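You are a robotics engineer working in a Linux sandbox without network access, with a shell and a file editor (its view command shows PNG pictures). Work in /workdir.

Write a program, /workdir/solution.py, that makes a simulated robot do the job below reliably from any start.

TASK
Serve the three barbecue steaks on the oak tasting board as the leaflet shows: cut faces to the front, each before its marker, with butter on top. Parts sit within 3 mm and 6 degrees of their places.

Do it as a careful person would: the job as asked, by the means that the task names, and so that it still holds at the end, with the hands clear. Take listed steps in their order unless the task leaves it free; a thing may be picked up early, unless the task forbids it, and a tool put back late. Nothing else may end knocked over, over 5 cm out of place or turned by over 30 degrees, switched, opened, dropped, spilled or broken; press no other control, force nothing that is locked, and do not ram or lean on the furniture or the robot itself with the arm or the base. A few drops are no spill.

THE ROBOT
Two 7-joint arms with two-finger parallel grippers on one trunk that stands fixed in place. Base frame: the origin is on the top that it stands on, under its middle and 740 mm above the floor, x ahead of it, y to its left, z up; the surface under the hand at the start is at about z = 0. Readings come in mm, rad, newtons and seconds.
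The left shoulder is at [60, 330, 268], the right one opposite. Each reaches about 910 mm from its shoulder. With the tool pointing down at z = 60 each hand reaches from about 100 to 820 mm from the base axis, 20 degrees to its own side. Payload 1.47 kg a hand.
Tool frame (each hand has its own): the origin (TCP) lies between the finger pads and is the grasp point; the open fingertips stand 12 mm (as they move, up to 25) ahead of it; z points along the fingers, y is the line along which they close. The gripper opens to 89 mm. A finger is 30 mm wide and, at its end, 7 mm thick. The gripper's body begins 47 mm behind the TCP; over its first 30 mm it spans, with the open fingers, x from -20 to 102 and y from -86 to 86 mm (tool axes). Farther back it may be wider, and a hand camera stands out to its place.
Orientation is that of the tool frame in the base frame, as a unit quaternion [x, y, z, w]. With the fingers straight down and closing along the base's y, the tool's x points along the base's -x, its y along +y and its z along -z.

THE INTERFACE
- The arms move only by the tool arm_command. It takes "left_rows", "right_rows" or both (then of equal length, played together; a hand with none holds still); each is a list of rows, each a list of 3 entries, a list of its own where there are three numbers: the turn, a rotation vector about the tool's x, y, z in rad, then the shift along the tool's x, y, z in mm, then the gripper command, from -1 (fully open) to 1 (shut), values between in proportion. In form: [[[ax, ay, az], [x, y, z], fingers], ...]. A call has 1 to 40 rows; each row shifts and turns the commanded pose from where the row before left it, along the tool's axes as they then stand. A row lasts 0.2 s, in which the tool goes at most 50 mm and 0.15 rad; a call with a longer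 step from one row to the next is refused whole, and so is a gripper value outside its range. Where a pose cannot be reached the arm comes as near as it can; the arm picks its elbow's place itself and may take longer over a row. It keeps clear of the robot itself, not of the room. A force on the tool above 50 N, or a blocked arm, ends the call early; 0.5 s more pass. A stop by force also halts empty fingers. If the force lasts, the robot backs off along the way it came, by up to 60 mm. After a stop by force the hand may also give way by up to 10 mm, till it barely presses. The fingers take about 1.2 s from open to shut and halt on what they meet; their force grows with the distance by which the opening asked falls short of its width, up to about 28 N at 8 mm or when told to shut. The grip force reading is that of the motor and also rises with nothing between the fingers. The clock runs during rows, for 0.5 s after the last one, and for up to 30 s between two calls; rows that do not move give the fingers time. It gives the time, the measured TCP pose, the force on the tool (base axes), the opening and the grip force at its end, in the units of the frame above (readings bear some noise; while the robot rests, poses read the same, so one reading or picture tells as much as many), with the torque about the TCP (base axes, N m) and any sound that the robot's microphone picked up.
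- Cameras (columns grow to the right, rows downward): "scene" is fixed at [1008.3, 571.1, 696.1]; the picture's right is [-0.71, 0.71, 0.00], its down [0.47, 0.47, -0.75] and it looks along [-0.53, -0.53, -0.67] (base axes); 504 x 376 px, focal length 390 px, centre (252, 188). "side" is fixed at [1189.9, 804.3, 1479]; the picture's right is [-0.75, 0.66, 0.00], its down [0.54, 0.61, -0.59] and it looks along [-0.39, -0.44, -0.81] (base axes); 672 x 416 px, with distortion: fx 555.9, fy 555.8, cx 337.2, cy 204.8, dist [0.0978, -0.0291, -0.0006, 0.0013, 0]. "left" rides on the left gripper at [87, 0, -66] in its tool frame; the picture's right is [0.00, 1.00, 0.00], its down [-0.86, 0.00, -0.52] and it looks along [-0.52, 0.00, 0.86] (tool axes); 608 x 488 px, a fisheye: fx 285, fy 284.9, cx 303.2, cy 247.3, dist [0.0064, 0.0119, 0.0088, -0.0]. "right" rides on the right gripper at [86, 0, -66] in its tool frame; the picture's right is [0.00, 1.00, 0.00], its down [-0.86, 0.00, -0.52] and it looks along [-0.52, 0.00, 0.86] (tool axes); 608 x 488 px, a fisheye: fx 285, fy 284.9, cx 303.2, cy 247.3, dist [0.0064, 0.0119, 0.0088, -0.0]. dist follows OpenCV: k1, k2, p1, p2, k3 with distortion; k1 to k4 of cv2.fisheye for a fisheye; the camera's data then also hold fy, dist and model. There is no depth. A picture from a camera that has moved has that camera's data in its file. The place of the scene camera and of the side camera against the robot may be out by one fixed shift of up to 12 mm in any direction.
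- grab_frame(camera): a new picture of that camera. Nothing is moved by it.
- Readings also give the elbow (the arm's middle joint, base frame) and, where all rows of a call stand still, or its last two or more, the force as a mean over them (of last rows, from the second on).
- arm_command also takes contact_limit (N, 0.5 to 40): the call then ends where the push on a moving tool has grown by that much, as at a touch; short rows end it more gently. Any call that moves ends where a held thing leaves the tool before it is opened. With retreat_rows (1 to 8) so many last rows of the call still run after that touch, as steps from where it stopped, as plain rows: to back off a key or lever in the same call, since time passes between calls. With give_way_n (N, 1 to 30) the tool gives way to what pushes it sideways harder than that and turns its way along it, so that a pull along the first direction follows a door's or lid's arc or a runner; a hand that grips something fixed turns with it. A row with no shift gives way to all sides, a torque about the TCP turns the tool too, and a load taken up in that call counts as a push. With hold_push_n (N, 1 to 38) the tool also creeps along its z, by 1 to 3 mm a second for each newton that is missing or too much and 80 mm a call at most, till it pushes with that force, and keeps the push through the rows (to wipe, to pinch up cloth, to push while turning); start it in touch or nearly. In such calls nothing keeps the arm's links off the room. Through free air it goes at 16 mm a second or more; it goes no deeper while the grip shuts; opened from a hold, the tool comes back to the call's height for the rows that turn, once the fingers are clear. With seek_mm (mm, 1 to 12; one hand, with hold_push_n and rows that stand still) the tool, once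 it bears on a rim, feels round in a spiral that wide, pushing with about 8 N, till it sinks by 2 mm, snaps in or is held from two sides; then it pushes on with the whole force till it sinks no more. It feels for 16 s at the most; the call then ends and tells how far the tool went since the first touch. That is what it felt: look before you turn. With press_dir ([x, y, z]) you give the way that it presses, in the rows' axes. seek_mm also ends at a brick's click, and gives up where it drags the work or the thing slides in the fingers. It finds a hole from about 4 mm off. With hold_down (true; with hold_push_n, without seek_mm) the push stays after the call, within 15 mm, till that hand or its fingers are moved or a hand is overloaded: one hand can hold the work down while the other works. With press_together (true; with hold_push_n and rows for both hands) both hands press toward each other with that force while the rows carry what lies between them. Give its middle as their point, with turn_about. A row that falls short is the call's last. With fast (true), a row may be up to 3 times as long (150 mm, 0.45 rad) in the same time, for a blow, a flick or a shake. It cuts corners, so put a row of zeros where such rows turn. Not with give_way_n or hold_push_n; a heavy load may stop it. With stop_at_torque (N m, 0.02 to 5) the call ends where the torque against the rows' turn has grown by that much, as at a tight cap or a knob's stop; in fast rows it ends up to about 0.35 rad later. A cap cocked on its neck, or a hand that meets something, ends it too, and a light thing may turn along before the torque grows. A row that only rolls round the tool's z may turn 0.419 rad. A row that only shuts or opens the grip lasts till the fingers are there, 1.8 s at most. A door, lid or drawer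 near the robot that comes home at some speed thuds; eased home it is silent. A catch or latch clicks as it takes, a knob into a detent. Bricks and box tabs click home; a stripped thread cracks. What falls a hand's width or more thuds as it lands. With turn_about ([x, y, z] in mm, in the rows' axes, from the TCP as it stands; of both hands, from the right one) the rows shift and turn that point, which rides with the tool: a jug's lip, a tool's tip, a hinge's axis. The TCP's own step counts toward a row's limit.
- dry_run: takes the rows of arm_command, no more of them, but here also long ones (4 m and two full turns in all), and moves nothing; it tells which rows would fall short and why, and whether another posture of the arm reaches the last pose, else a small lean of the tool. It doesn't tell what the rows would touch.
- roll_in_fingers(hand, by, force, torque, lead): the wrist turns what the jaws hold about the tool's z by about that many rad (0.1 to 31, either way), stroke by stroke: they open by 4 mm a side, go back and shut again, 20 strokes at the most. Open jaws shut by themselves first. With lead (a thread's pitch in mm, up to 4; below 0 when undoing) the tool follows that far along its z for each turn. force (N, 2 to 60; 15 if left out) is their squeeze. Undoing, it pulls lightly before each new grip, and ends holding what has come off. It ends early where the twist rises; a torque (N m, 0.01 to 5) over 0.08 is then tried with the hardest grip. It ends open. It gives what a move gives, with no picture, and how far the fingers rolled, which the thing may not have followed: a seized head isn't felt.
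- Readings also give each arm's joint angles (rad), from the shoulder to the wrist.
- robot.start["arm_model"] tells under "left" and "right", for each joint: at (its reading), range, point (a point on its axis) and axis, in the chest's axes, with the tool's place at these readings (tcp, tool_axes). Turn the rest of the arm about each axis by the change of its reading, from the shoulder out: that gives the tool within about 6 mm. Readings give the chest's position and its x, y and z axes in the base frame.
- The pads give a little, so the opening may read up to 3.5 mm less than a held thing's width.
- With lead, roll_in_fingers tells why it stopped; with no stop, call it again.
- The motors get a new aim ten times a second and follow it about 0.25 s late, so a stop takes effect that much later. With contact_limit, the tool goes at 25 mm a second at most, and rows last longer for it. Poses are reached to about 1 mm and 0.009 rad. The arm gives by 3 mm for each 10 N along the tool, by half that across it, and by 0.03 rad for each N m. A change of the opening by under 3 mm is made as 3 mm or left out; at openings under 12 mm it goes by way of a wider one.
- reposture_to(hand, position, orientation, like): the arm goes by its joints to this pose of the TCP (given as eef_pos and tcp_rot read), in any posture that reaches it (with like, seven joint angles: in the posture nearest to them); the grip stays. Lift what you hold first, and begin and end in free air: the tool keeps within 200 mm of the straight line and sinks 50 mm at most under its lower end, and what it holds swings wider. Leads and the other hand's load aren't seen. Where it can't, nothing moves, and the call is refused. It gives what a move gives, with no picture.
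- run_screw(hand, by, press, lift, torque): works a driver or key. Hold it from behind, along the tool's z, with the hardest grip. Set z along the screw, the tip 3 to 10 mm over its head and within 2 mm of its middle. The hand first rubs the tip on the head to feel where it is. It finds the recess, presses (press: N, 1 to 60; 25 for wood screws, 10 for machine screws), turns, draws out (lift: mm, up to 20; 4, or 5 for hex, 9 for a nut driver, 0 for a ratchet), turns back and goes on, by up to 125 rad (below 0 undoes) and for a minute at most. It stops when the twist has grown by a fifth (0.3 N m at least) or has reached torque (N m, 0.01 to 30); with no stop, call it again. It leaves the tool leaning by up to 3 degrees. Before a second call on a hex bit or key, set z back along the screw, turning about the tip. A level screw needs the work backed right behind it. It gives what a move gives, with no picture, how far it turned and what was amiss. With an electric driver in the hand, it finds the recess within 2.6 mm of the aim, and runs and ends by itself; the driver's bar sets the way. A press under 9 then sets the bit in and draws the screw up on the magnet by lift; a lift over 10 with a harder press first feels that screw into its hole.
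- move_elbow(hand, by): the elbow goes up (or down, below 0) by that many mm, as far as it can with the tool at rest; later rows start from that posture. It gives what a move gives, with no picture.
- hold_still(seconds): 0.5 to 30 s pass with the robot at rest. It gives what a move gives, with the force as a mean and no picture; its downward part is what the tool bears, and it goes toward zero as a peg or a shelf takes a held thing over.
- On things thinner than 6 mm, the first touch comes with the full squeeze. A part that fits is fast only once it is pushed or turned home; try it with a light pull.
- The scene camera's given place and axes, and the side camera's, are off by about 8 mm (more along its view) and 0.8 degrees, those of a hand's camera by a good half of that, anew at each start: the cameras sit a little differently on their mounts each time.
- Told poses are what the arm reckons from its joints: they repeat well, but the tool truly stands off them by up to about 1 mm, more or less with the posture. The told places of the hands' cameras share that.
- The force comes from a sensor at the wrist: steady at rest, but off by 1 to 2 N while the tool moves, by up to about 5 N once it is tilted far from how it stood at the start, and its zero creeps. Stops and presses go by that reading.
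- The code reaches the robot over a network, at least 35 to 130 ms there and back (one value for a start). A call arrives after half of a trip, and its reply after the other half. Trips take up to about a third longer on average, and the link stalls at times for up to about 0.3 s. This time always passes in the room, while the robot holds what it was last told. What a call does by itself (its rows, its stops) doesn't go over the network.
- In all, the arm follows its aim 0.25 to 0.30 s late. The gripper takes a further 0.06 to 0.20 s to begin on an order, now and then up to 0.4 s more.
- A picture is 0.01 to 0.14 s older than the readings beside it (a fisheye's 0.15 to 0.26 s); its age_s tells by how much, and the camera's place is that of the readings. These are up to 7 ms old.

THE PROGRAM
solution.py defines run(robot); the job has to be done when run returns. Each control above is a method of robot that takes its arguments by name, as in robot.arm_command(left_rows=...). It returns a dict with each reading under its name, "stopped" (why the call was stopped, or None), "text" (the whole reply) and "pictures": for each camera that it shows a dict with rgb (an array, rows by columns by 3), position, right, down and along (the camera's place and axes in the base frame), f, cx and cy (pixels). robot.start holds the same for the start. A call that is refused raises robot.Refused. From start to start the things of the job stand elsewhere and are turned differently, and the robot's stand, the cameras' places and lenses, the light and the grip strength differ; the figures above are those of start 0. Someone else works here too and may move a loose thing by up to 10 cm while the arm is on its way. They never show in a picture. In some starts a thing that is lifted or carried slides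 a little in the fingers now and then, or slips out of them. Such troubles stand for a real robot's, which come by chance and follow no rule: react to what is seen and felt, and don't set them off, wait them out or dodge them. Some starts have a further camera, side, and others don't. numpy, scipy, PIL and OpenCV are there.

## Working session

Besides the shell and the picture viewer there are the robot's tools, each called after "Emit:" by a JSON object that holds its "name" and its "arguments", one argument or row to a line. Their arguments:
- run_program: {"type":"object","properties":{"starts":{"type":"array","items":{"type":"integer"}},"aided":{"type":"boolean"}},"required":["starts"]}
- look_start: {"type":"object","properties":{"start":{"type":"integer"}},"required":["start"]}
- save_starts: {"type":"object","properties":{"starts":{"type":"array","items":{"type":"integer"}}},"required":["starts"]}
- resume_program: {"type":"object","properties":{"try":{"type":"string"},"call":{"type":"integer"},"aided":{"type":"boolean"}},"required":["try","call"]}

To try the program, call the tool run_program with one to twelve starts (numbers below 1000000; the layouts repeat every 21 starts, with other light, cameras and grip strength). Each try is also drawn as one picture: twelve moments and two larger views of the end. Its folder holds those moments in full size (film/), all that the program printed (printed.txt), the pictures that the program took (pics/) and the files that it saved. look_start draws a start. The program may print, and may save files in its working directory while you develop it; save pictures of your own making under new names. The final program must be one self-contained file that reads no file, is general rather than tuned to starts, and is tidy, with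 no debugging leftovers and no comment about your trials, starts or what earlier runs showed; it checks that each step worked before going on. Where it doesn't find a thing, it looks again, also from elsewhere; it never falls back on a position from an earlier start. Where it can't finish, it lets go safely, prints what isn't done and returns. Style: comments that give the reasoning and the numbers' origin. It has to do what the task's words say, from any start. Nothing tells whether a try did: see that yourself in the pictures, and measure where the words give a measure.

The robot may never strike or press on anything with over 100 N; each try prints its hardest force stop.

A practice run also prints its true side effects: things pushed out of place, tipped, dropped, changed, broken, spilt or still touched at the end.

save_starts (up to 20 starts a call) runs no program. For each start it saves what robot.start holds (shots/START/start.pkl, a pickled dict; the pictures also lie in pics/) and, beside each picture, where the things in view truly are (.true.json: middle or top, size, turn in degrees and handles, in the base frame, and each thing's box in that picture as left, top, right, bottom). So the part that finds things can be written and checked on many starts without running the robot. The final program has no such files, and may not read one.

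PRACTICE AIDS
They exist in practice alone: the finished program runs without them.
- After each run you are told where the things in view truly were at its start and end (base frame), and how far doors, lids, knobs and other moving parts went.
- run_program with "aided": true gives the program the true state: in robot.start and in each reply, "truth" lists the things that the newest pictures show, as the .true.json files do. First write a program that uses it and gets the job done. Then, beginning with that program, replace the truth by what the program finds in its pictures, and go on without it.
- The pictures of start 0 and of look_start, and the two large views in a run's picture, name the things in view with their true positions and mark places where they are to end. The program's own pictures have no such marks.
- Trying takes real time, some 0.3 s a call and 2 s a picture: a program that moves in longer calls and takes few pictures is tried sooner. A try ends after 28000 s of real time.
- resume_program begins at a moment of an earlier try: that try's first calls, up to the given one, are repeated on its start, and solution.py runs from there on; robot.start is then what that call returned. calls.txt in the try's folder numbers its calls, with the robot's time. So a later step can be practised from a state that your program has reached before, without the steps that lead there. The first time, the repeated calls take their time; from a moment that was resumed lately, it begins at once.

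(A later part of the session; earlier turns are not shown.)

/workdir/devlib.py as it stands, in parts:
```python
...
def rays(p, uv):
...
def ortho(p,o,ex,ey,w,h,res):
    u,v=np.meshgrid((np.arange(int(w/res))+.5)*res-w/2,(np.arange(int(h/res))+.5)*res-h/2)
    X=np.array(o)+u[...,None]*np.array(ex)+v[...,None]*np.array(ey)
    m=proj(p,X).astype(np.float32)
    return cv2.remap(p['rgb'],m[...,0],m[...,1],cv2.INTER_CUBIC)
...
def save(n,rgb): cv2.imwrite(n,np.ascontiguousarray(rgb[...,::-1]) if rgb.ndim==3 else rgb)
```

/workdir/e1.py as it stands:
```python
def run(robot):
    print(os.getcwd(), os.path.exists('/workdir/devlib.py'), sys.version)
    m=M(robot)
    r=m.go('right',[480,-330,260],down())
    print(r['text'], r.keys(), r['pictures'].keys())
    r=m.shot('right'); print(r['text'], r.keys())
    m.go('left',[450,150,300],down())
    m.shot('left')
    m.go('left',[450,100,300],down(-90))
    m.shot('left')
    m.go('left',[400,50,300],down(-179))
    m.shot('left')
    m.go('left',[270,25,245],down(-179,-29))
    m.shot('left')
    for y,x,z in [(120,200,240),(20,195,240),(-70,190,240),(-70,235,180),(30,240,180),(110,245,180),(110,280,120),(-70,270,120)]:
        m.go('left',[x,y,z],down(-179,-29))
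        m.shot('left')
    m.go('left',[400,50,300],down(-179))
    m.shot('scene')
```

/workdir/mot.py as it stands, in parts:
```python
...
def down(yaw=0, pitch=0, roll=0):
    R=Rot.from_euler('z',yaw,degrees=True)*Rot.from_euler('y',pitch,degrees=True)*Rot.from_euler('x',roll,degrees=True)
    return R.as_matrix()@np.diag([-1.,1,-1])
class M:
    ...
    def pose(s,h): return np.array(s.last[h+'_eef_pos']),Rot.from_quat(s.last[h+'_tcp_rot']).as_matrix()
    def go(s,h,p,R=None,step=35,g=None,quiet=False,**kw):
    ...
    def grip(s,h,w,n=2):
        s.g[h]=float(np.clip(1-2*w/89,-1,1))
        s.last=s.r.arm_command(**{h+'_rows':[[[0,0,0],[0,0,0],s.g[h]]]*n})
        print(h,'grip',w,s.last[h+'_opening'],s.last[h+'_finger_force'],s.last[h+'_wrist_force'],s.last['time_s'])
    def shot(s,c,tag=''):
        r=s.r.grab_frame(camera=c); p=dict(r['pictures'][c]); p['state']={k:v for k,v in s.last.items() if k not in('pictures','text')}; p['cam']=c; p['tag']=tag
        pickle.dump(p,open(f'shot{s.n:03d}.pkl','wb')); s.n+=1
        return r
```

Emit:
{"name": "run_program", "arguments": {
  "starts": [0]
}}

```text
start 0: the program ran to its end; ended at 19 s after 28 calls; force stops 0; side effects: none; picture: runs/003_start0/film.png
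truly, at the start (base frame, mm): oak tasting board middle [495.0, 10.0, 11.0], turned 88.0 degrees; cast iron dish middle [565.0, -464.0, 15.0], turned 27.0 degrees; rare steak middle [550.0, 320.0, 24.0], turned 90.0 degrees; herb butter round middle [661.0, 227.0, 16.0], turned 126.0 degrees; rare marker middle [415.0, -240.0, 43.0], turned 90.0 degrees; barbecue sauce dip middle [610.0, -346.0, 25.0], turned -172.0 degrees; cast iron dish middle [512.0, -320.0, 18.0], turned 90.0 degrees; medium steak middle [550.0, 400.0, 24.0], turned 90.0 degrees; herb butter round middle [483.0, 254.0, 16.0], turned 158.0 degrees; medium marker middle [415.0, -400.0, 43.0], turned 90.0 degrees; chili flakes dip middle [625.0, -240.0, 25.0], turned 90.0 degrees; cast iron dish middle [512.0, -240.0, 18.0], turned 90.0 degrees; well done steak middle [550.0, 240.0, 24.0], turned 90.0 degrees; herb butter round middle [690.0, 384.0, 11.0], turned -109.0 degrees; well done marker middle [415.0, -320.0, 43.0], turned 90.0 degrees; horseradish dip middle [658.0, -419.0, 25.0], turned 63.0 degrees
truly, at the end (base frame, mm): oak tasting board middle [495.0, 10.0, 11.0], turned 88.0 degrees; cast iron dish middle [565.0, -464.0, 15.0], turned 27.0 degrees; rare steak middle [550.0, 320.0, 24.0], turned 90.0 degrees; herb butter round middle [661.0, 227.0, 16.0], turned 126.0 degrees; rare marker middle [415.0, -240.0, 43.0], turned 90.0 degrees; barbecue sauce dip middle [610.0, -346.0, 25.0], turned -172.0 degrees; cast iron dish middle [512.0, -320.0, 18.0], turned 90.0 degrees; medium steak middle [550.0, 400.0, 24.0], turned 90.0 degrees; herb butter round middle [483.0, 254.0, 16.0], turned 158.0 degrees; medium marker middle [415.0, -400.0, 43.0], turned 90.0 degrees; chili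 flakes dip middle [625.0, -240.0, 25.0], turned 90.0 degrees; cast iron dish middle [512.0, -240.0, 18.0], turned 90.0 degrees; well done steak middle [550.0, 240.0, 24.0], turned 90.0 degrees; herb butter round middle [690.0, 384.0, 11.0], turned -109.0 degrees; well done marker middle [415.0, -320.0, 43.0], turned 90.0 degrees; horseradish dip middle [658.0, -419.0, 25.0], turned 63.0 degrees
.0, 1.0]] dict_keys(['stopped', 'text', 'time_s', 'left_eef_pos', 'left_tcp_rot', 'left_wrist_force', 'left_moment', 'left_opening', 'left_finger_force', 'left_joint angles', 'left_elbow', 'right_eef_pos', 'right_tcp_rot', 'right_wrist_force', 'right_moment', 'right_opening', 'right_finger_force', 'right_joint angles', 'right_elbow', "right joints allow a turn about the tool's z of", 'chest position', 'chest axes', 'pictures']) dict_keys([])
taken dict_keys(['stopped', 'text', 'taken', 'pictures'])
left go [450. 150. 300.] err [-0.6 -0.8 -0.4] [0. 0. 0.] None [1.019, -0.197, -0.532, 2.016, -0.105, 1.3, -2.618] F [-0.1, -0.1, -0.2] t 4.1
left go [450. 100. 300.] err [0.2 5.3 0. ] [-0.    0.16  8.28] None [2.964, -1.766, -0.56, 1.794, -1.574, 2.592, -3.06] F [-0.2, 0.0, 0.1] t 8.2
left go [400.  50. 300.] err [50.2 55.3  0. ] [ 0.13  0.26 97.28] None [2.964, -1.766, -0.56, 1.794, -1.574, 2.592, -3.06] F [0.0, 0.0, 0.0] t 9.9
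left go [270.  25. 245.] err [178.6  80.   53.7] [ 25.05 -20.93  94.92] None [2.99, -1.787, -0.532, 1.801, -1.599, 2.621, -3.056] F [-0.2, 0.1, -0.2] t 10.8
left go [200. 120. 240.] err [247.2 -14.8  57.6] [ 24.83 -21.    94.55] None [2.988, -1.791, -0.534, 1.808, -1.595, 2.62, -3.06] F [-0.1, -0.2, -0.2] t 11.7
left go [195.  20. 240.] err [251.1  85.2  57.2] [ 24.8  -20.58  93.93] None [2.951, -1.773, -0.567, 1.81, -1.553, 2.58, -3.061] F [-0.1, 0.0, -0.2] t 12.5
left go [190. -70. 240.] err [255.1 173.9  56.6] [ 25.4  -20.46  93.68] None [2.988, -1.789, -0.539, 1.801, -1.578, 2.615, -3.058] F [0.4, -0.5, -0.3] t 13.4
left go [235. -70. 180.] err [208.3 173.6 115.5] [ 25.25 -20.04  93.08] None [3.011, -1.808, -0.513, 1.805, -1.59, 2.637, -3.06] F [-0.7, -0.5, 0.1] t 14.3
left go [240.  30. 180.] err [202.1  73.1 114.2] [ 25.25 -20.17  93.09] None [3.009, -1.812, -0.515, 1.81, -1.588, 2.635, -3.056] F [0.0, 0.1, -0.1] t 15.1
left go [245. 110. 180.] err [196.4  -6.2 113. ] [ 25.11 -19.74  92.58] None [3.019, -1.827, -0.497, 1.815, -1.593, 2.648, -3.06] F [0.0, 0.0, -0.1] t 16.0
left go [280. 110. 120.] err [160.5  -5.6 171.1] [ 25.61 -19.73  92.45] None [3.019, -1.829, -0.503, 1.815, -1.588, 2.649, -3.056] F [0.0, 0.1, 0.1] t 16.9
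left go [270. -70. 120.] err [169.9 173.7 169.9] [ 25.62 -19.81  91.95] None [3.019, -1.831, -0.504, 1.817, -1.588, 2.649, -3.063] F [-0.1, 0.1, -0.2] t 17.8
left go [400.  50. 300.] err [ 39.9  53.7 -10. ] [ 1.4   1.82 94.67] None [3.019, -1.831, -0.504, 1.817, -1.588, 2.649, -3.063] F [0.0, 0.0, 0.2] t 18.6
```

```bash
cd /workdir; ls runs/003_start0 runs/003_start0/*/; head -30 runs/003_start0/printed.txt | cut -c1-300; cat runs/003_start0/calls.txt | head -8 | cut -c1-200
sed -i 's/down(-90)/down(90)/; s/down(-179/down(179/g' e1.py; cat mot.py e1.py > solution.py
```

```text
runs/003_start0:
calls.txt
film
film.png
pics
printed.txt
shot000.pkl
shot001.pkl
shot002.pkl
shot003.pkl
shot004.pkl
shot005.pkl
shot006.pkl
shot007.pkl
shot008.pkl
shot009.pkl
shot010.pkl
shot011.pkl
shot012.pkl
shot013.pkl
solution.py

runs/003_start0/film/:
00_0s.png
01_0s.png
02_8s.png
03_8s.png
04_13s.png
05_13s.png
06_19s.png
07_19s.png
08_19s.png
09_19s.png
10_19s.png
11_19s.png

runs/003_start0/pics/:
000_left.json
000_left.png
000_right.json
000_right.png
000_scene.json
000_scene.png
000_side.json
000_side.png
002_right.json
002_right.png
004_left.json
004_left.png
007_left.json
007_left.png
009_left.json
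009_left.png
011_left.json
011_left.png
013_left.json
013_left.png
015_left.json
015_left.png
018_left.json
018_left.png
020_left.json
020_left.png
022_left.json
022_left.png
024_left.json
024_left.png
026_left.json
026_left.png
028_left.json
028_left.png
031_scene.json
031_scene.png
/workdir/runs/003_start0 True 3.13.15 (main, Aug  5 2026, 12:25:43) [GCC 15.3.0]
right go [ 480. -330.  260.] err [-0.4  0.3 -0.2] [ 0.11  0.   -0.11] None [0.489, -0.208, -0.452, 2.147, -0.096, 1.185, -3.06] F [0.0, -0.3, 0.4] t 2.2
time_s: 2.2
left_eef_pos: [372.4, 275.4, 298.8]
left_tcp_rot: [0.0, 1.0, 0.0, 0.001]
left_wrist_force: [0.0, 0.2, 0.0]
left_moment: [-0.03, 0.0, 0.0]
left_opening: 88.9
left_finger_force: 0.0
left_joint angles: [0.866, -0.663, -0.517, 2.335, -0.314, 1.41, -2.646]
left_elbow: [-14.0, 457.1, 527.1]
right_eef_pos: [479.6, -329.7, 259.8]
right_tcp_rot: [0.001, 1.0, 0.001, 0.0]
right_wrist_force: [0.0, -0.3, 0.4]
right_moment: [0.01, 0.01, 0.0]
right_opening: 88.9
right_finger_force: 0.0
right_joint angles: [0.489, -0.208, -0.452, 2.147, -0.096, 1.185, -3.06]
right_elbow: [58.1, -357.1, 564.2]
right joints allow a turn about the tool's z of: [6.109, 0.0]
chest position: [-0.1, 0.0, 268.0]
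chest axes: [[1.0, 0.0, 0.0], [0.0, 1.0, 0.0], [0.0, 0.0, 1.0]] dict_keys(['stopped', 'text', 'time_s', 'left_eef_pos', 'left_tcp_rot', 'left_wrist_force', 'left_moment', 'left_opening', 'left_finger_force', 'left_joint angles', 'left_elbow', 'right_eef_pos', 'right_tcp_rot', 'right_wrist_force', 'r
taken dict_keys(['stopped', 'text', 'taken', 'pictures'])
left go [450. 150. 300.] err [-0.6 -0.8 -0.4] [0. 0. 0.] None [1.019, -0.197, -0.532, 2.016, -0.105, 1.3, -2.618] F [-0.1, -0.1, -0.2] t 4.1
left go [450. 100. 300.] err [0.2 5.3 0. ] [-0.    0.16  8.28] None [2.964, -1.766, -0.56, 1.794, -1.574, 2.592, -3.06] F [-0.2, 0.0, 0.1] t 8.2
left go [400.  50. 300.] err [50.2 55.3  0. ] [ 0.13  0.26 97.28] None [2.964, -1.766, -0.56, 1.794, -1.574, 2.592, -3.06] F [0.0, 0.0, 0.0] t 9.9
left go [270.  25. 245.] err [178.6  80.   53.7] [ 25.05 -20.93  94.92] None [2.99, -1.787, -0.532, 1.801, -1.599, 2.621, -3.056] F [-0.2, 0.1, -0.2] t 10.8
left go [200. 120. 240.] err [247.2 -14.8  57.6] [ 24.83 -21.    94.55] None [2.988, -1.791, -0.534, 1.808, -1.595, 2.62, -3.06] F [-0.1, -0.2, -0.2] t 11.7
left go [195.  20. 240.] err [251.1  85.2  57.2] [ 24.8  -20.58  93.93] None [2.951, -1.773, -0.567, 1.81, -1.553, 2.58, -3.061] F [-0.1, 0.0, -0.2] t 12.5
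left go [190. -70. 240.] err [255.1 173.9  56.6] [ 25.4  -20.46  93.68] None [2.988, -1.789, -0.539, 1.801, -1.578, 2.615, -3.058] F [0.4, -0.5, -0.3] t 13.4
1 2.2 s arm_command
2 2.3 s grab_frame
3 4.1 s arm_command
4 4.1 s grab_frame
5 8.2 s arm_command
6 8.2 s grab_frame
7 9.9 s arm_command
8 9.9 s grab_frame
```

Emit:
{"name": "run_program", "arguments": {
  "starts": [0]
}}

```text
start 0: the program ran to its end; ended at 25 s after 28 calls; force stops 0; side effects: none; picture: runs/004_start0/film.png
truly, at the start (base frame, mm): oak tasting board middle [495.0, 10.0, 11.0], turned 88.0 degrees; cast iron dish middle [565.0, -464.0, 15.0], turned 27.0 degrees; rare steak middle [550.0, 320.0, 24.0], turned 90.0 degrees; herb butter round middle [661.0, 227.0, 16.0], turned 126.0 degrees; rare marker middle [415.0, -240.0, 43.0], turned 90.0 degrees; barbecue sauce dip middle [610.0, -346.0, 25.0], turned -172.0 degrees; cast iron dish middle [512.0, -320.0, 18.0], turned 90.0 degrees; medium steak middle [550.0, 400.0, 24.0], turned 90.0 degrees; herb butter round middle [483.0, 254.0, 16.0], turned 158.0 degrees; medium marker middle [415.0, -400.0, 43.0], turned 90.0 degrees; chili flakes dip middle [625.0, -240.0, 25.0], turned 90.0 degrees; cast iron dish middle [512.0, -240.0, 18.0], turned 90.0 degrees; well done steak middle [550.0, 240.0, 24.0], turned 90.0 degrees; herb butter round middle [690.0, 384.0, 11.0], turned -109.0 degrees; well done marker middle [415.0, -320.0, 43.0], turned 90.0 degrees; horseradish dip middle [658.0, -419.0, 25.0], turned 63.0 degrees
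truly, at the end (base frame, mm): oak tasting board middle [495.0, 10.0, 11.0], turned 88.0 degrees; cast iron dish middle [565.0, -464.0, 15.0], turned 27.0 degrees; rare steak middle [550.0, 320.0, 24.0], turned 90.0 degrees; herb butter round middle [661.0, 227.0, 16.0], turned 126.0 degrees; rare marker middle [415.0, -240.0, 43.0], turned 90.0 degrees; barbecue sauce dip middle [610.0, -346.0, 25.0], turned -172.0 degrees; cast iron dish middle [512.0, -320.0, 18.0], turned 90.0 degrees; medium steak middle [550.0, 400.0, 24.0], turned 90.0 degrees; herb butter round middle [483.0, 254.0, 16.0], turned 158.0 degrees; medium marker middle [415.0, -400.0, 43.0], turned 90.0 degrees; chili flakes dip middle [625.0, -240.0, 25.0], turned 90.0 degrees; cast iron dish middle [512.0, -240.0, 18.0], turned 90.0 degrees; well done steak middle [550.0, 240.0, 24.0], turned 90.0 degrees; herb butter round middle [690.0, 384.0, 11.0], turned -109.0 degrees; well done marker middle [415.0, -320.0, 43.0], turned 90.0 degrees; horseradish dip middle [658.0, -419.0, 25.0], turned 63.0 degrees
hest position: [-0.1, 0.0, 268.0]
chest axes: [[1.0, 0.0, 0.0], [0.0, 1.0, 0.0], [0.0, 0.0, 1.0]] dict_keys(['stopped', 'text', 'time_s', 'left_eef_pos', 'left_tcp_rot', 'left_wrist_force', 'left_moment', 'left_opening', 'left_finger_force', 'left_joint angles', 'left_elbow', 'right_eef_pos', 'right_tcp_rot', 'right_wrist_force', 'right_moment', 'right_opening', 'right_finger_force', 'right_joint angles', 'right_elbow', "right joints allow a turn about the tool's z of", 'chest position', 'chest axes', 'pictures']) dict_keys([])
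taken dict_keys(['stopped', 'text', 'taken', 'pictures'])
left go [450. 150. 300.] err [-0.6 -0.8 -0.4] [0. 0. 0.] None [1.019, -0.197, -0.532, 2.016, -0.105, 1.3, -2.618] F [-0.1, -0.1, -0.2] t 4.1
left go [450. 100. 300.] err [ 0.5  0.7 -0.6] [0.08 0.24 0.16] None [0.906, -0.091, -0.358, 1.93, -0.031, 1.304, -1.012] F [0.0, -0.1, 0.0] t 7.3
left go [400.  50. 300.] err [-0.4  0.3  0. ] [-0.11  0.   -0.03] None [0.853, -0.134, -0.154, 1.979, -0.021, 1.293, 0.689] F [0.0, 0.1, 0.1] t 10.4
left go [270.  25. 245.] err [-0.3 -0.5 -1.1] [-0.07 -0.4  -0.17] None [0.88, -0.059, -0.12, 2.065, 0.323, 1.518, 0.66] F [0.0, 0.3, 0.3] t 12.1
left go [200. 120. 240.] err [-0.1  0.2  0.1] [ 0.07 -0.04 -0.08] None [0.927, -0.459, -0.209, 2.44, 0.239, 1.536, 0.684] F [-0.3, 0.5, 0.0] t 13.6
left go [195.  20. 240.] err [0.5 0.1 0.5] [ 0.13  0.32 -0.34] None [1.002, -0.204, -0.101, 2.236, 0.368, 1.461, 0.777] F [-0.1, 0.3, -0.2] t 14.8
left go [190. -70. 240.] err [ 0.4 -0.1  0.7] [-0.2  -0.04  0.22] None [1.047, 0.021, -0.023, 2.002, 0.429, 1.419, 0.878] F [-0.1, 0.0, 0.3] t 16.1
left go [235. -70. 180.] err [ 0.7  0.7 -0.2] [-0.28  0.08  0.36] None [0.997, 0.162, -0.049, 2.0, 0.426, 1.319, 0.754] F [0.1, 0.0, 0.1] t 17.4
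left go [240.  30. 180.] err [-0.2  0.2  0.7] [ 0.21 -0.04 -0.  ] None [0.911, -0.068, -0.103, 2.262, 0.353, 1.333, 0.642] F [0.7, 0.3, -0.5] t 18.8
left go [245. 110. 180.] err [ 0.1 -0.5 -0.1] [ 0.18 -0.18 -0.11] None [0.904, -0.236, -0.248, 2.424, 0.244, 1.361, 0.555] F [0.1, 0.5, 0.3] t 20.0
left go [280. 110. 120.] err [ 0.6 -0.2  0.3] [-0.06  0.18 -0.17] None [0.874, -0.024, -0.279, 2.398, 0.281, 1.216, 0.419] F [0.3, 0.4, 0.4] t 21.1
left go [270. -70. 120.] err [-0.3 -0.2 -0.3] [0.13 0.18 0.14] None [0.995, 0.319, -0.098, 1.965, 0.44, 1.237, 0.654] F [0.1, 0.3, -0.2] t 23.1
left go [400.  50. 300.] err [-0.1  0.4  0.6] [-0.23 -0.23 -0.03] None [0.894, -0.138, -0.192, 1.981, -0.028, 1.292, 0.693] F [0.0, 0.2, -0.5] t 25.4
```

```bash
cd /workdir; cat >> devlib.py <<'EOF'
def shots(run):
    return [pickle.load(open(f,'rb')) for f in sorted(glob.glob(f'runs/{run}*/shot*.pkl'))]
def grid(ims,cols):
    h=max(i.shape[0] for i in ims); w=max(i.shape[1] for i in ims)
    ims=[np.pad(i if i.ndim==3 else np.dstack([i]*3),((0,h-i.shape[0]),(0,w-i.shape[1]),(0,0))) for i in ims]
    while len(ims)%cols: ims.append(ims[0]*0)
    return np.vstack([np.hstack(ims[i:i+cols]) for i in range(0,len(ims),cols)])
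def up(i,k): return cv2.resize(i,None,fx=k,fy=k,interpolation=cv2.INTER_CUBIC)
EOF
python3 -c "
from devlib import *
S=shots('004')
for p in S:
    if p['cam']=='left':
        s=p['state']; R=Rot.from_quat(s['left_tcp_rot']).as_matrix()
        print((R.T@(p['position']-s['left_eef_pos'])).round(2),(R.T@p['along']).round(4),(R.T@p['right']).round(4),p['age_s'])
save('v/a.png',grid([up(S[i]['rgb'],1.3) for i in (4,6,9,11)],2))
"
```

```text
[ 87.8   0.6 -66.3] [-5.188e-01 -1.000e-04  8.549e-01] [-8.e-04  1.e+00 -3.e-04] 0.209
[ 86.8    0.93 -66.12] [-0.5171 -0.0018  0.856 ] [-2.2e-03  1.0e+00  7.0e-04] 0.205
[ 86.41  -0.32 -66.2 ] [-0.515  -0.001   0.8572] [2.0000e-04 1.0001e+00 1.4000e-03] 0.211
[ 86.36  -0.67 -65.77] [-0.5154  0.001   0.857 ] [-2.0e-04  1.0e+00 -1.3e-03] 0.211
[ 86.57  -0.86 -66.2 ] [-5.150e-01  2.000e-04  8.572e-01] [6.e-04 1.e+00 2.e-04] 0.201
[ 86.49  -0.64 -65.56] [-5.159e-01  1.000e-04  8.567e-01] [4.0000e-04 1.0001e+00 0.0000e+00] 0.211
[ 86.64  -0.4  -65.67] [-5.159e-01 -5.000e-04  8.566e-01] [1.e-04 1.e+00 7.e-04] 0.222
[ 86.61  -0.52 -65.66] [-0.5153 -0.0013  0.8571] [-7.0e-04  1.0e+00  1.2e-03] 0.222
[ 85.74  -0.13 -66.08] [-0.5135 -0.0019  0.8581] [-0.0012  1.      0.0015] 0.199
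[ 86.2   -0.84 -65.93] [-5.155e-01  4.000e-04  8.569e-01] [ 5.e-04  1.e+00 -1.e-04] 0.223
[ 86.36  -0.67 -65.64] [-5.153e-01 -8.000e-04  8.570e-01] [-8.e-04  1.e+00  4.e-04] 0.224
[ 86.08  -0.55 -65.94] [-0.5149 -0.0011  0.8573] [-6.e-04  1.e+00  8.e-04] 0.216
```

View /workdir/v/a.png

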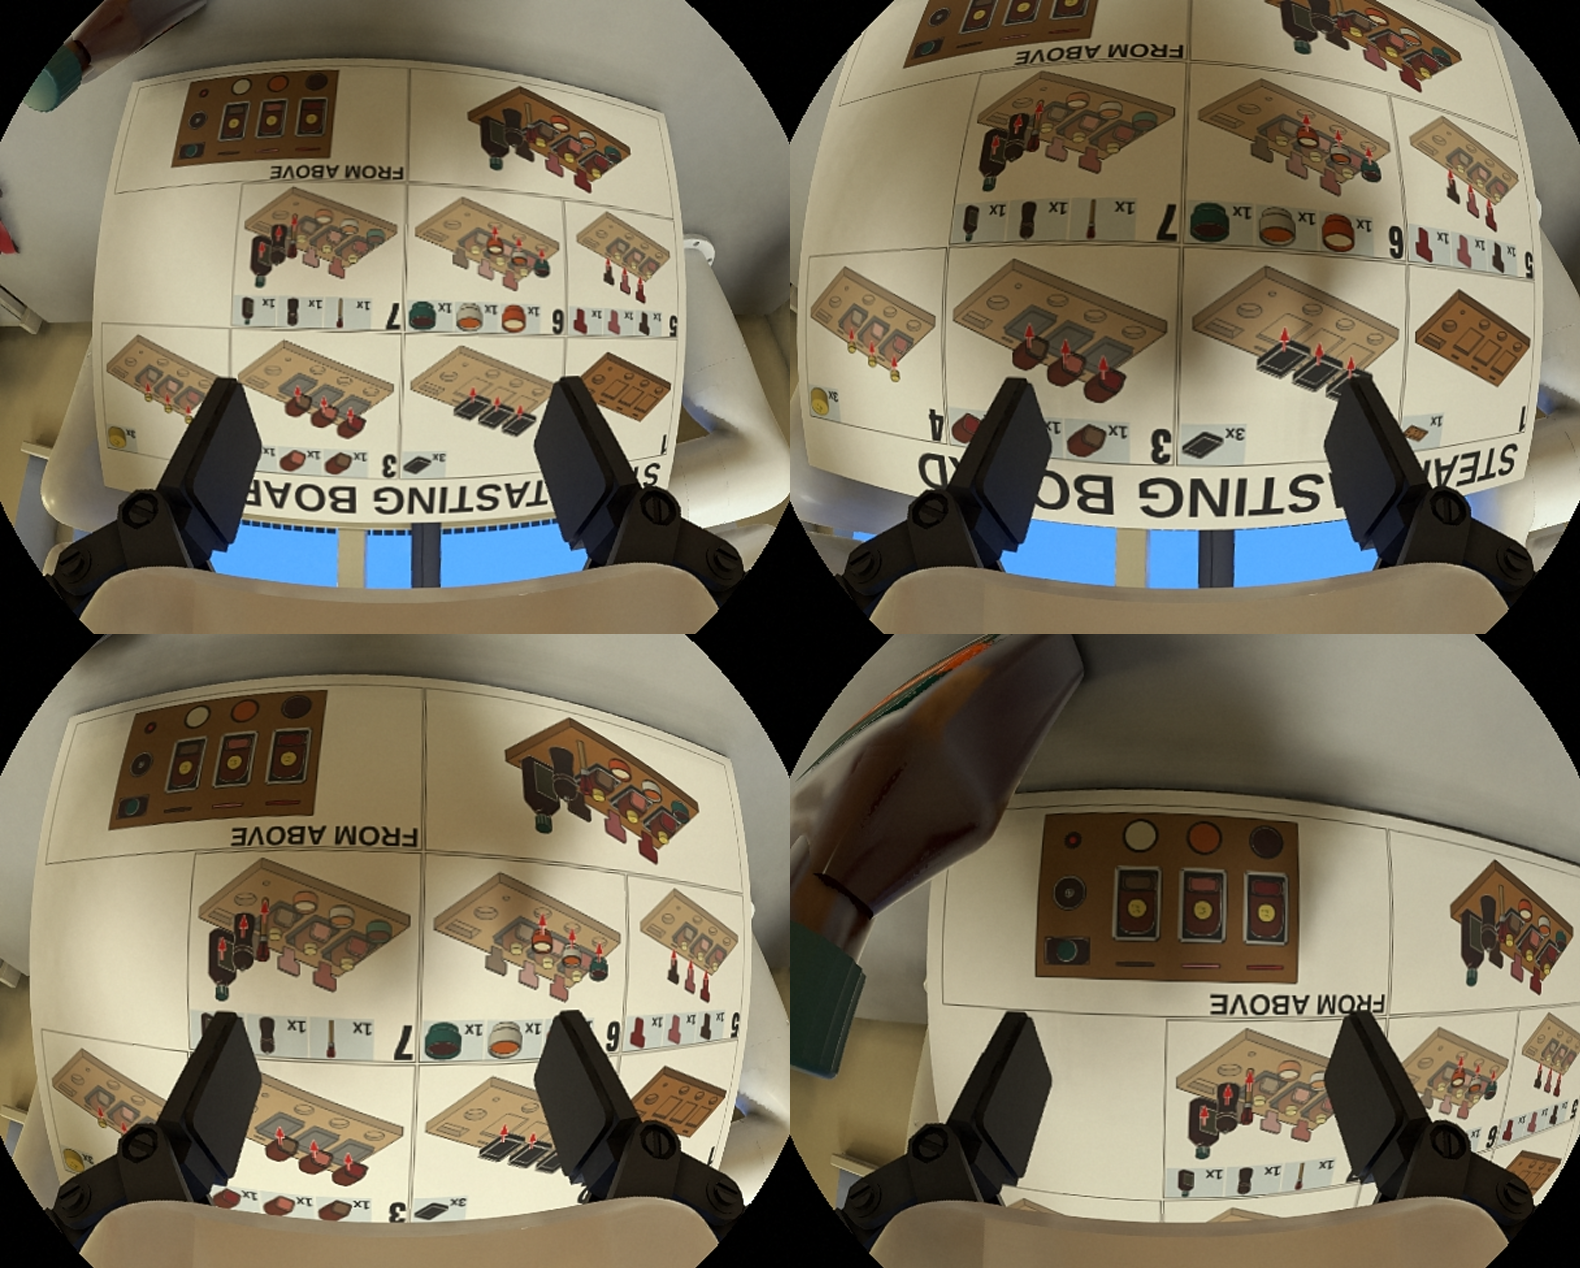

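```bash
cd /workdir; python3 -c "
from devlib import *
from scipy.optimize import least_squares
S=shots('004')
# triangulate plan corners from two shots
def tri(ps,uvs):
    A=np.zeros((3,3));b=np.zeros(3)
    for p,uv in zip(ps,uvs):
        d=rays(p,uv)[0];P=np.eye(3)-np.outer(d,d);A+=P;b+=P@p['position']
    return np.linalg.solve(A,b)
c11=(np.array([(1045,814),(1299,822),(1297,982),(1036,976)])-[790,634])/1.3
c9=(np.array([(137,714),(327,690),(313,816),(109,829)])-[0,634])/1.3
c4=np.array([(188,80),(338,70),(332,163),(172,167)])/1.3
X=np.array([tri([S[11],S[9],S[4]],[a,b,c]) for a,b,c in zip(c11,c9,c4)]);print(X)
o=X.mean(0);ex=(X[0]+X[3]-X[1]-X[2]);ex/=np.linalg.norm(ex);ey=X[0]+X[1]-X[2]-X[3];ey-=ex*(ex@ey);ey/=np.linalg.norm(ey);print(o,ex,ey)
a=ortho(S[11],o,ex,ey,125,85,.1)
b=ortho(S[12],o-ex*175,ex,ey,125,95,.1)
save('v/a.png',grid([a,b],1))
"
```

```text
[[293.20398898 170.9264184   10.3549646 ]
 [285.21950449  61.5776271   12.1472334 ]
 [247.1709179   63.90748221  69.87691563]
 [258.04938887 172.5003409   70.59055776]]
[270.91095006 117.22796715  40.74241785] [ 0.08622707  0.99626331 -0.00493066] [ 0.5253256  -0.04967125 -0.84945028]
```

View /workdir/v/a.png

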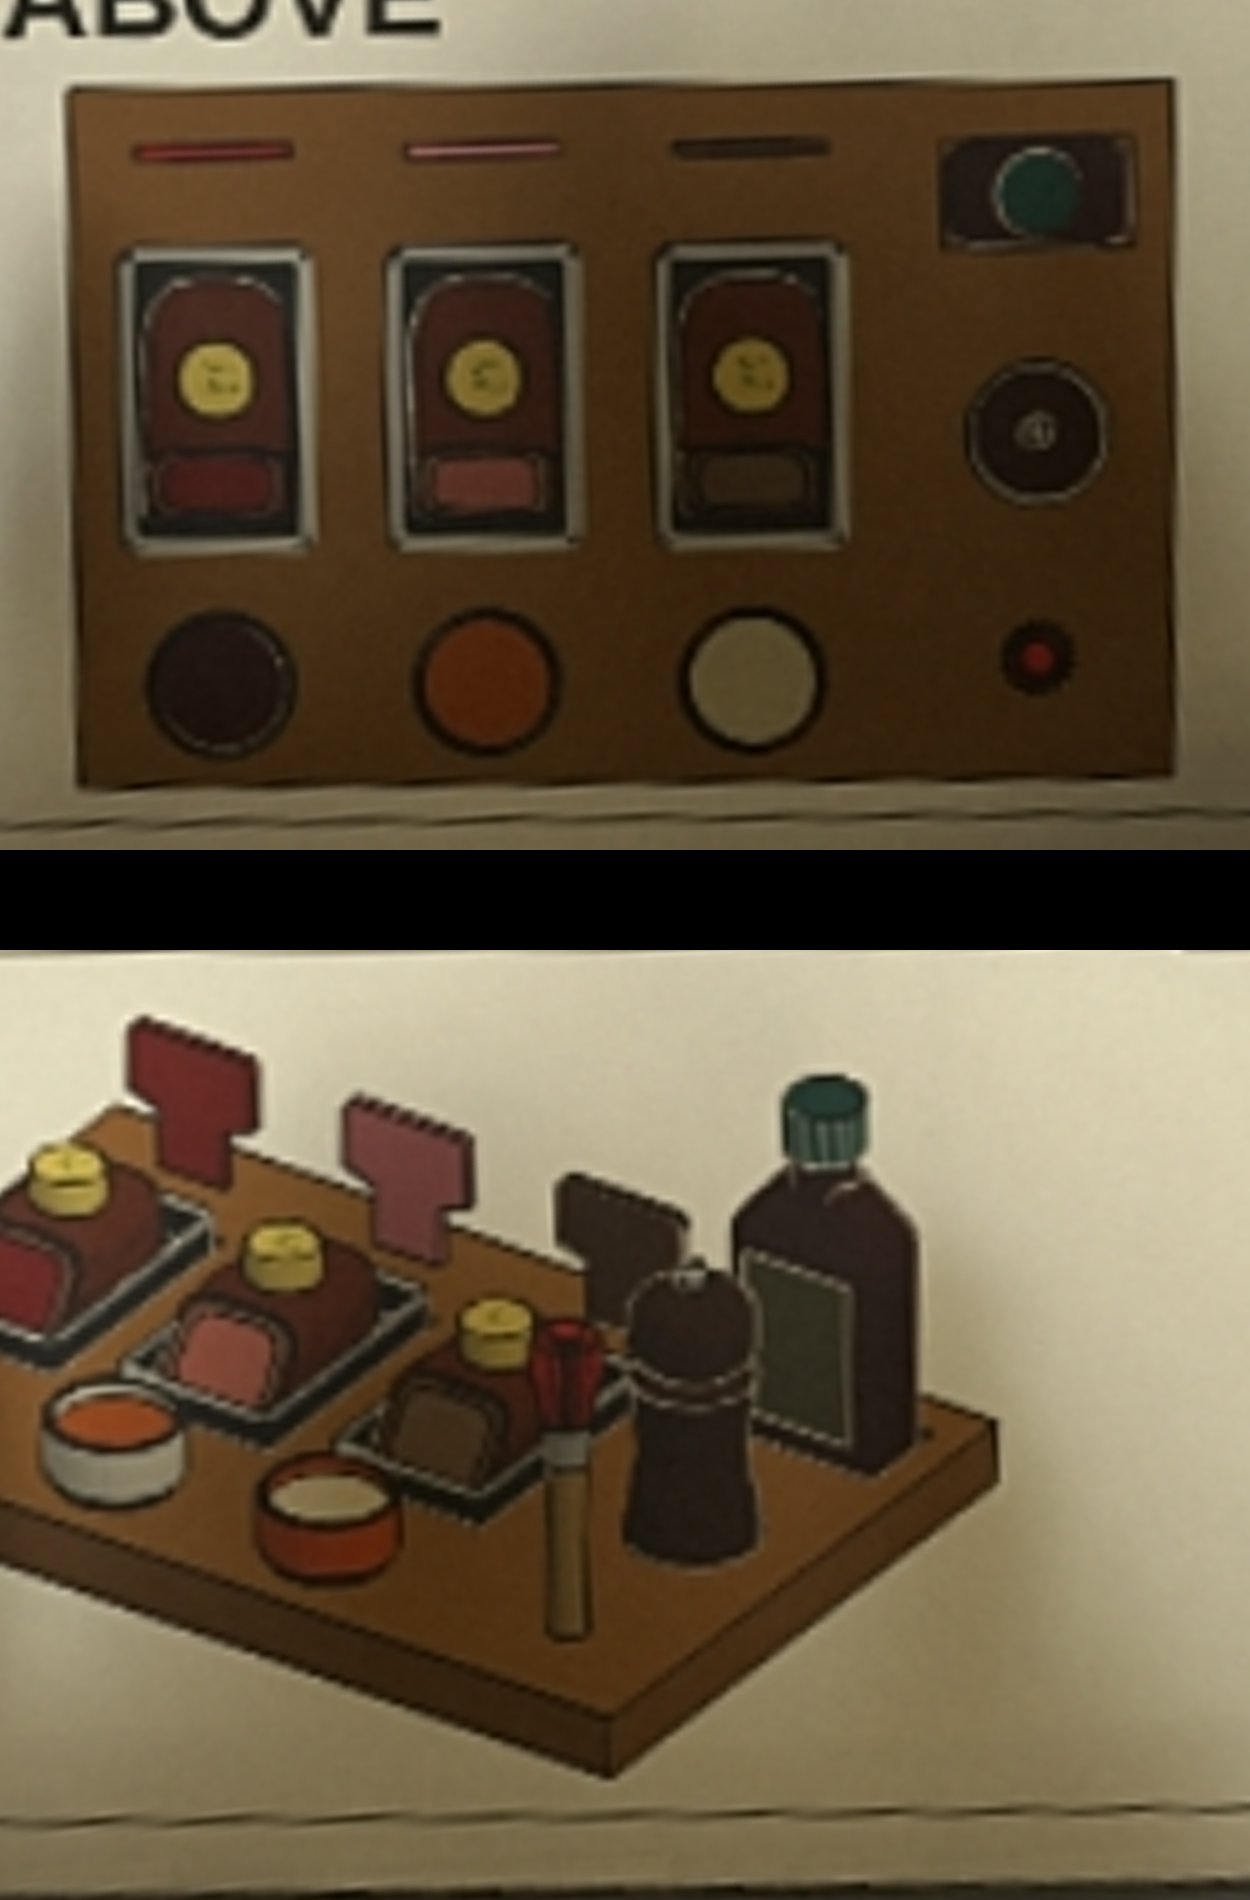

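```bash
cd /workdir; cat >> mot.py <<'EOF'
    def still(s,t=0.5): s.last=s.r.hold_still(seconds=t); return s.last
    def yawgo(s,h,p,yaw,pitch=0,roll=0,**kw):
        # turn the way the wrist allows
        p0,R0=s.pose(h); x=-R0[:,0]; y0=np.degrees(np.arctan2(x[1],x[0]))
        sg=1 if h=='left' else -1
        az=lambda q:np.degrees(np.arctan2(q[1]-330*sg,q[0]-60))
        r0=(sg*(y0-az(p0)))%360; r1=(sg*(yaw-az(p)))%360
        n=int(np.ceil(abs(r1-r0)/120)) or 1
        for i in range(1,n):
            q=p0+(np.array(p)-p0)*i/n; q[2]=max(p0[2],p[2])
            s.go(h,q,down(az(q)+sg*(r0+(r1-r0)*i/n)),quiet=True)
        return s.go(h,p,down(yaw,pitch,roll),**kw)
    def view(s,h,at,yaw,z,ahead=25,tag='',pitch=0,via=None):
        # camera at height z, target 'ahead' degrees from the vertical
        R=down(yaw,pitch); f=np.array([np.cos(np.radians(yaw)),np.sin(np.radians(yaw)),0])
        c=np.array(at,float)-f*np.tan(np.radians(ahead))*(z-at[2]); c[2]=z
        p=c-R@np.array([86.5,0,-66])
        if via:
            p0,R0=s.pose(h); s.go(h,[p0[0],p0[1],max(via,p0[2])],quiet=True); s.yawgo(h,[p[0],p[1],max(via,p[2])],yaw,pitch,quiet=True)
        s.yawgo(h,p,yaw,pitch); s.still(); s.shot(h,tag)
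EOF
cat > e2.py <<'EOF'
def run(robot):
    m=M(robot)
    def info(h):
        a=m.last; p=robot.grab_frame(camera=h)['pictures'][h]; R=Rot.from_quat(a[h+'_tcp_rot']).as_matrix()
        print('   ',a[h+'_eef_pos'],a[h+'_tcp_rot'],p['position'],p['along'],(R.T@(p['position']-a[h+'_eef_pos'])).round(2))
    m.go('left',[420,380,300],down(15)); info('left'); m.still(); info('left'); m.still(1); info('left')
    for at,yaw,z,ah in [((495,-20,22),0,300,20),((495,-20,22),-90,280,20),((495,-20,22),-180,280,20),((495,-20,22),-270,280,20),((490,-110,22),0,150,20),((490,-30,22),0,150,20),((490,-110,22),-180,150,20),((490,-30,22),-180,150,20),((490,-70,22),-90,150,20)]:
        m.view('right',at,yaw,z,ah,'board',via=200)
    for at,yaw,z,ah in [((512,-280,20),-20,160,25),((512,-280,20),-90,160,40),((430,-320,40),-180,170,40),((430,-320,40),-20,170,40),((620,-330,25),-20,150,30),((620,-330,25),-90,150,40),((600,-440,20),-60,150,30),((520,-330,20),-20,280,15)]:
        m.view('right',at,yaw,z,ah,'right',via=200)
    m.yawgo('right',[500,-350,280],-20)
    for at,yaw,z,ah in [((495,20,22),0,300,20),((495,20,22),90,300,20),((495,20,22),180,300,20),((495,20,22),270,300,20),((520,130,22),180,150,20),((520,100,22),90,150,20),((550,320,25),20,170,20),((550,320,25),90,170,40),((550,320,25),180,150,40),((670,330,15),180,140,25)]:
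        m.view('left',at,yaw,z,ah,'left',via=220)
    for at,yaw,z,ah,pt in [((340,200,70),200,190,55,-25),((370,410,70),180,190,55,-25),((370,410,70),90,270,35,0),((340,200,70),270,270,35,0),((500,300,20),20,320,15,0)]:
        m.view('left',at,yaw,z,ah,'tall',via=240,pitch=pt)
    # the hands look at each other
    m.yawgo('right',[500,-130,260],-10)
    m.yawgo('left',[500,200,330],270,-70); m.still(); m.shot('left','hand')
    m.yawgo('right',[500,-130,260],-90); m.still(); m.shot('left','hand')
    m.grip('right',30); m.still(); m.shot('left','hand'); m.shot('right','fingers')
    m.yawgo('right',[500,-130,260],-10); m.still(); m.shot('left','hand')
    for w in (0,10,20,44,58,70,89): m.grip('right',w); m.still(); print(m.last['right_opening']); m.shot('right','fingers')
EOF
cat mot.py e2.py > solution.py
```

```text
(no output)
```

Emit:
{"name": "run_program", "arguments": {
  "starts": [0]
}}

```text
start 0: the program ran to its end; ended at 265 s after 211 calls; force stops 0; side effects: none; picture: runs/005_start0/film.png
truly, at the start (base frame, mm): oak tasting board middle [495.0, 10.0, 11.0], turned 88.0 degrees; cast iron dish middle [565.0, -464.0, 15.0], turned 27.0 degrees; rare steak middle [550.0, 320.0, 24.0], turned 90.0 degrees; herb butter round middle [661.0, 227.0, 16.0], turned 126.0 degrees; rare marker middle [415.0, -240.0, 43.0], turned 90.0 degrees; barbecue sauce dip middle [610.0, -346.0, 25.0], turned -172.0 degrees; cast iron dish middle [512.0, -320.0, 18.0], turned 90.0 degrees; medium steak middle [550.0, 400.0, 24.0], turned 90.0 degrees; herb butter round middle [483.0, 254.0, 16.0], turned 158.0 degrees; medium marker middle [415.0, -400.0, 43.0], turned 90.0 degrees; chili flakes dip middle [625.0, -240.0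, 25.0], turned 90.0 degrees; cast iron dish middle [512.0, -240.0, 18.0], turned 90.0 degrees; well done steak middle [550.0, 240.0, 24.0], turned 90.0 degrees; herb butter round middle [690.0, 384.0, 11.0], turned -109.0 degrees; well done marker middle [415.0, -320.0, 43.0], turned 90.0 degrees; horseradish dip middle [658.0, -419.0, 25.0], turned 63.0 degrees
truly, at the end (base frame, mm): oak tasting board middle [495.0, 10.0, 11.0], turned 88.0 degrees; cast iron dish middle [565.0, -464.0, 15.0], turned 27.0 degrees; rare steak middle [550.0, 320.0, 24.0], turned 90.0 degrees; herb butter round middle [661.0, 227.0, 16.0], turned 126.0 degrees; rare marker middle [415.0, -240.0, 43.0], turned 90.0 degrees; barbecue sauce dip middle [610.0, -346.0, 25.0], turned -172.0 degrees; cast iron dish middle [512.0, -320.0, 18.0], turned 90.0 degrees; medium steak middle [550.0, 400.0, 24.0], turned 90.0 degrees; herb butter round middle [483.0, 254.0, 16.0], turned 158.0 degrees; medium marker middle [415.0, -400.0, 43.0], turned 90.0 degrees; chili flakes dip middle [625.0, -240.0, 25.0], turned 90.0 degrees; cast iron dish middle [512.0, -240.0, 18.0], turned 90.0 degrees; well done steak middle [550.0, 240.0, 24.0], turned 90.0 degrees; herb butter round middle [690.0, 384.0, 11.0], turned -109.0 degrees; well done marker middle [415.0, -320.0, 43.0], turned 90.0 degrees; horseradish dip middle [658.0, -419.0, 25.0], turned 63.0 degrees
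  139.9  84. ] err [ 0.9  0.7 -0.1] [0.08 0.08 0.16] None [1.223, 0.454, -0.881, 2.089, 0.485, 0.815, -1.522] F [-0.4, 0.0, 0.3] t 156.5
left go [581.7 331.5 104. ] err [ 0.  -0.2  0.4] [ 0.06 -0.34  0.17] None [0.693, 0.429, -0.752, 1.991, 0.382, 0.86, -3.056] F [-0.6, 0.2, 0.1] t 163.2
left go [550.  284.8 104. ] err [0.1 0.9 0. ] [-0.16  0.16 -0.16] None [0.843, 0.339, -0.789, 2.11, 0.333, 0.82, -1.721] F [-0.9, 0.4, -0.3] t 169.8
left go [568.4 320.   84. ] err [0.2 0.3 0.1] [-0.11  0.11  0.11] None [0.843, 0.494, -0.885, 2.046, 0.517, 0.84, -0.339] F [-0.7, 0.2, 0.1] t 177.0
left go [641.8 330.   74. ] err [0.2 0.5 0. ] [ 0.23 -0.    0.11] None [0.668, 0.74, -0.82, 1.71, 0.63, 0.977, -0.387] F [-0.8, 0.1, -0.3] t 182.4
left go [401.2 222.3 166.7] err [-0.2  0.6  0.1] [ 0.12  0.1  -0.22] None [1.237, 0.012, -1.068, 2.201, 0.223, 1.33, 0.415] F [-0.5, 0.4, 0.1] t 188.7
left go [435.1 410.  166.7] err [-0.3  0.8 -1.1] [0.14 0.18 0.09] None [0.922, 0.319, -1.176, 2.033, 0.168, 1.417, -0.363] F [-0.7, 0.1, 0.2] t 194.0
left go [370.  356.5 204. ] err [-0.3  0.5 -0.6] [ 0.08  0.24 -0.16] None [1.065, -0.965, -0.935, 2.539, -0.738, 1.382, -0.993] F [-0.7, 0.0, -0.1] t 200.8
left go [340.  253.5 204. ] err [ 0.1 -0.2 -0.2] [-0.16  0.    0.16] None [0.422, -0.621, -0.141, 2.658, -0.089, 1.101, 1.923] F [-0.5, 0.1, -0.1] t 210.3
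left go [505.7 302.1 254. ] err [ 0.3 -0.7 -0.6] [0.11 0.02 0.04] None [1.58, -0.513, -1.299, 2.04, -0.517, 1.292, -2.316] F [-0.6, 0.1, -0.2] t 222.3
right go [ 500. -130.  260.] err [ 0.9 -0.4 -0.5] [-0.34  0.03 -0.44] None [0.709, 0.033, -0.284, 1.913, 0.003, 1.201, -2.536] F [0.1, 0.3, 0.0] t 225.4
left go [500. 200. 330.] err [-0.4  0.6 -0.3] [ 0.1  -0.18  0.03] None [0.859, -0.007, -1.087, 2.108, 1.15, 1.574, 0.993] F [0.3, 1.9, -0.5] t 235.2
right go [ 500. -130.  260.] err [ 0.5  0.3 -0.7] [-0.08 -0.08  0.16] None [0.695, 0.03, -0.269, 1.918, 0.005, 1.196, -1.152] F [0.1, 0.0, -0.1] t 239.1
right grip 30 29.6 0.1 [0.2, 0.2, 0.0] 242.0
right go [ 500. -130.  260.] err [-0.8  0.   1.2] [ 0.46 -0.04 -0.1 ] None [0.646, 0.021, -0.225, 1.922, 0.012, 1.194, -2.548] F [0.1, -0.1, 0.1] t 246.0
right grip 0 0.0 22.8 [0.1, 0.0, 0.1] 248.7
0.0
right grip 10 9.9 0.1 [0.1, -0.1, 0.1] 251.2
9.9
right grip 20 20.0 0.1 [0.2, 0.0, 0.1] 253.7
20.0
right grip 44 43.9 0.1 [0.1, -0.1, 0.0] 256.2
43.9
right grip 58 58.0 0.0 [0.2, 0.0, 0.0] 258.7
58.0
right grip 70 69.9 0.0 [0.3, -0.1, 0.3] 261.1
69.9
right grip 89 88.9 0.0 [0.2, 0.1, 0.1] 263.6
88.9
```

```bash
cd /workdir; head -5 runs/005_start0/printed.txt | cut -c1-200; python3 -c "
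from devlib import *
S=shots('005')
print([(i,p['tag']) for i,p in enumerate(S)])
save('v/a.png',grid([S[i]['rgb'] for i in (0,2,4,6,9,10,11,12,14)],3))
save('v/b.png',grid([S[i]['rgb'] for i in (21,23,24,25,26,27,28,29,30)],3))
"
```

```text
left go [420. 380. 300.] err [ 0.   0.5 -0.4] [ 0.03 -0.23  0.17] None [0.761, -0.553, -0.71, 2.208, -0.358, 1.382, -2.677] F [0.0, -0.1, -0.1] t 1.5
    [420.0, 380.5, 299.6] [-0.132, 0.991, 0.0, 0.002] [334.8 358.1 365.2] [ 0.5033  0.1363 -0.8532] [ 87.83   0.65 -65.95]
    [419.4, 380.5, 299.9] [-0.131, 0.991, 0.001, 0.002] [334.3 358.2 365.6] [ 0.504   0.1372 -0.8527] [ 87.69   0.67 -66.07]
    [419.4, 380.5, 299.9] [-0.131, 0.991, 0.001, 0.002] [334.3 358.2 365.6] [ 0.504   0.1373 -0.8527] [ 87.69   0.67 -66.07]
right go [480.3 -20.  234. ] err [ 0.1 -0.2 -0.1] [ 0.    0.   -0.11] None [0.501, 0.173, 0.145, 1.815, -0.026, 1.155, -2.485] F [-0.2, 0.1, 0.0] t 6.9
[(0, 'board'), (1, 'board'), (2, 'board'), (3, 'board'), (4, 'board'), (5, 'board'), (6, 'board'), (7, 'board'), (8, 'board'), (9, 'right'), (10, 'right'), (11, 'right'), (12, 'right'), (13, 'right'), (14, 'right'), (15, 'right'), (16, 'right'), (17, 'left'), (18, 'left'), (19, 'left'), (20, 'left'), (21, 'left'), (22, 'left'), (23, 'left'), (24, 'left'), (25, 'left'), (26, 'left'), (27, 'tall'), (28, 'tall'), (29, 'tall'), (30, 'tall'), (31, 'tall'), (32, 'hand'), (33, 'hand'), (34, 'hand'), (35, 'fingers'), (36, 'hand'), (37, 'fingers'), (38, 'fingers'), (39, 'fingers'), (40, 'fingers'), (41, 'fingers'), (42, 'fingers'), (43, 'fingers')]
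```

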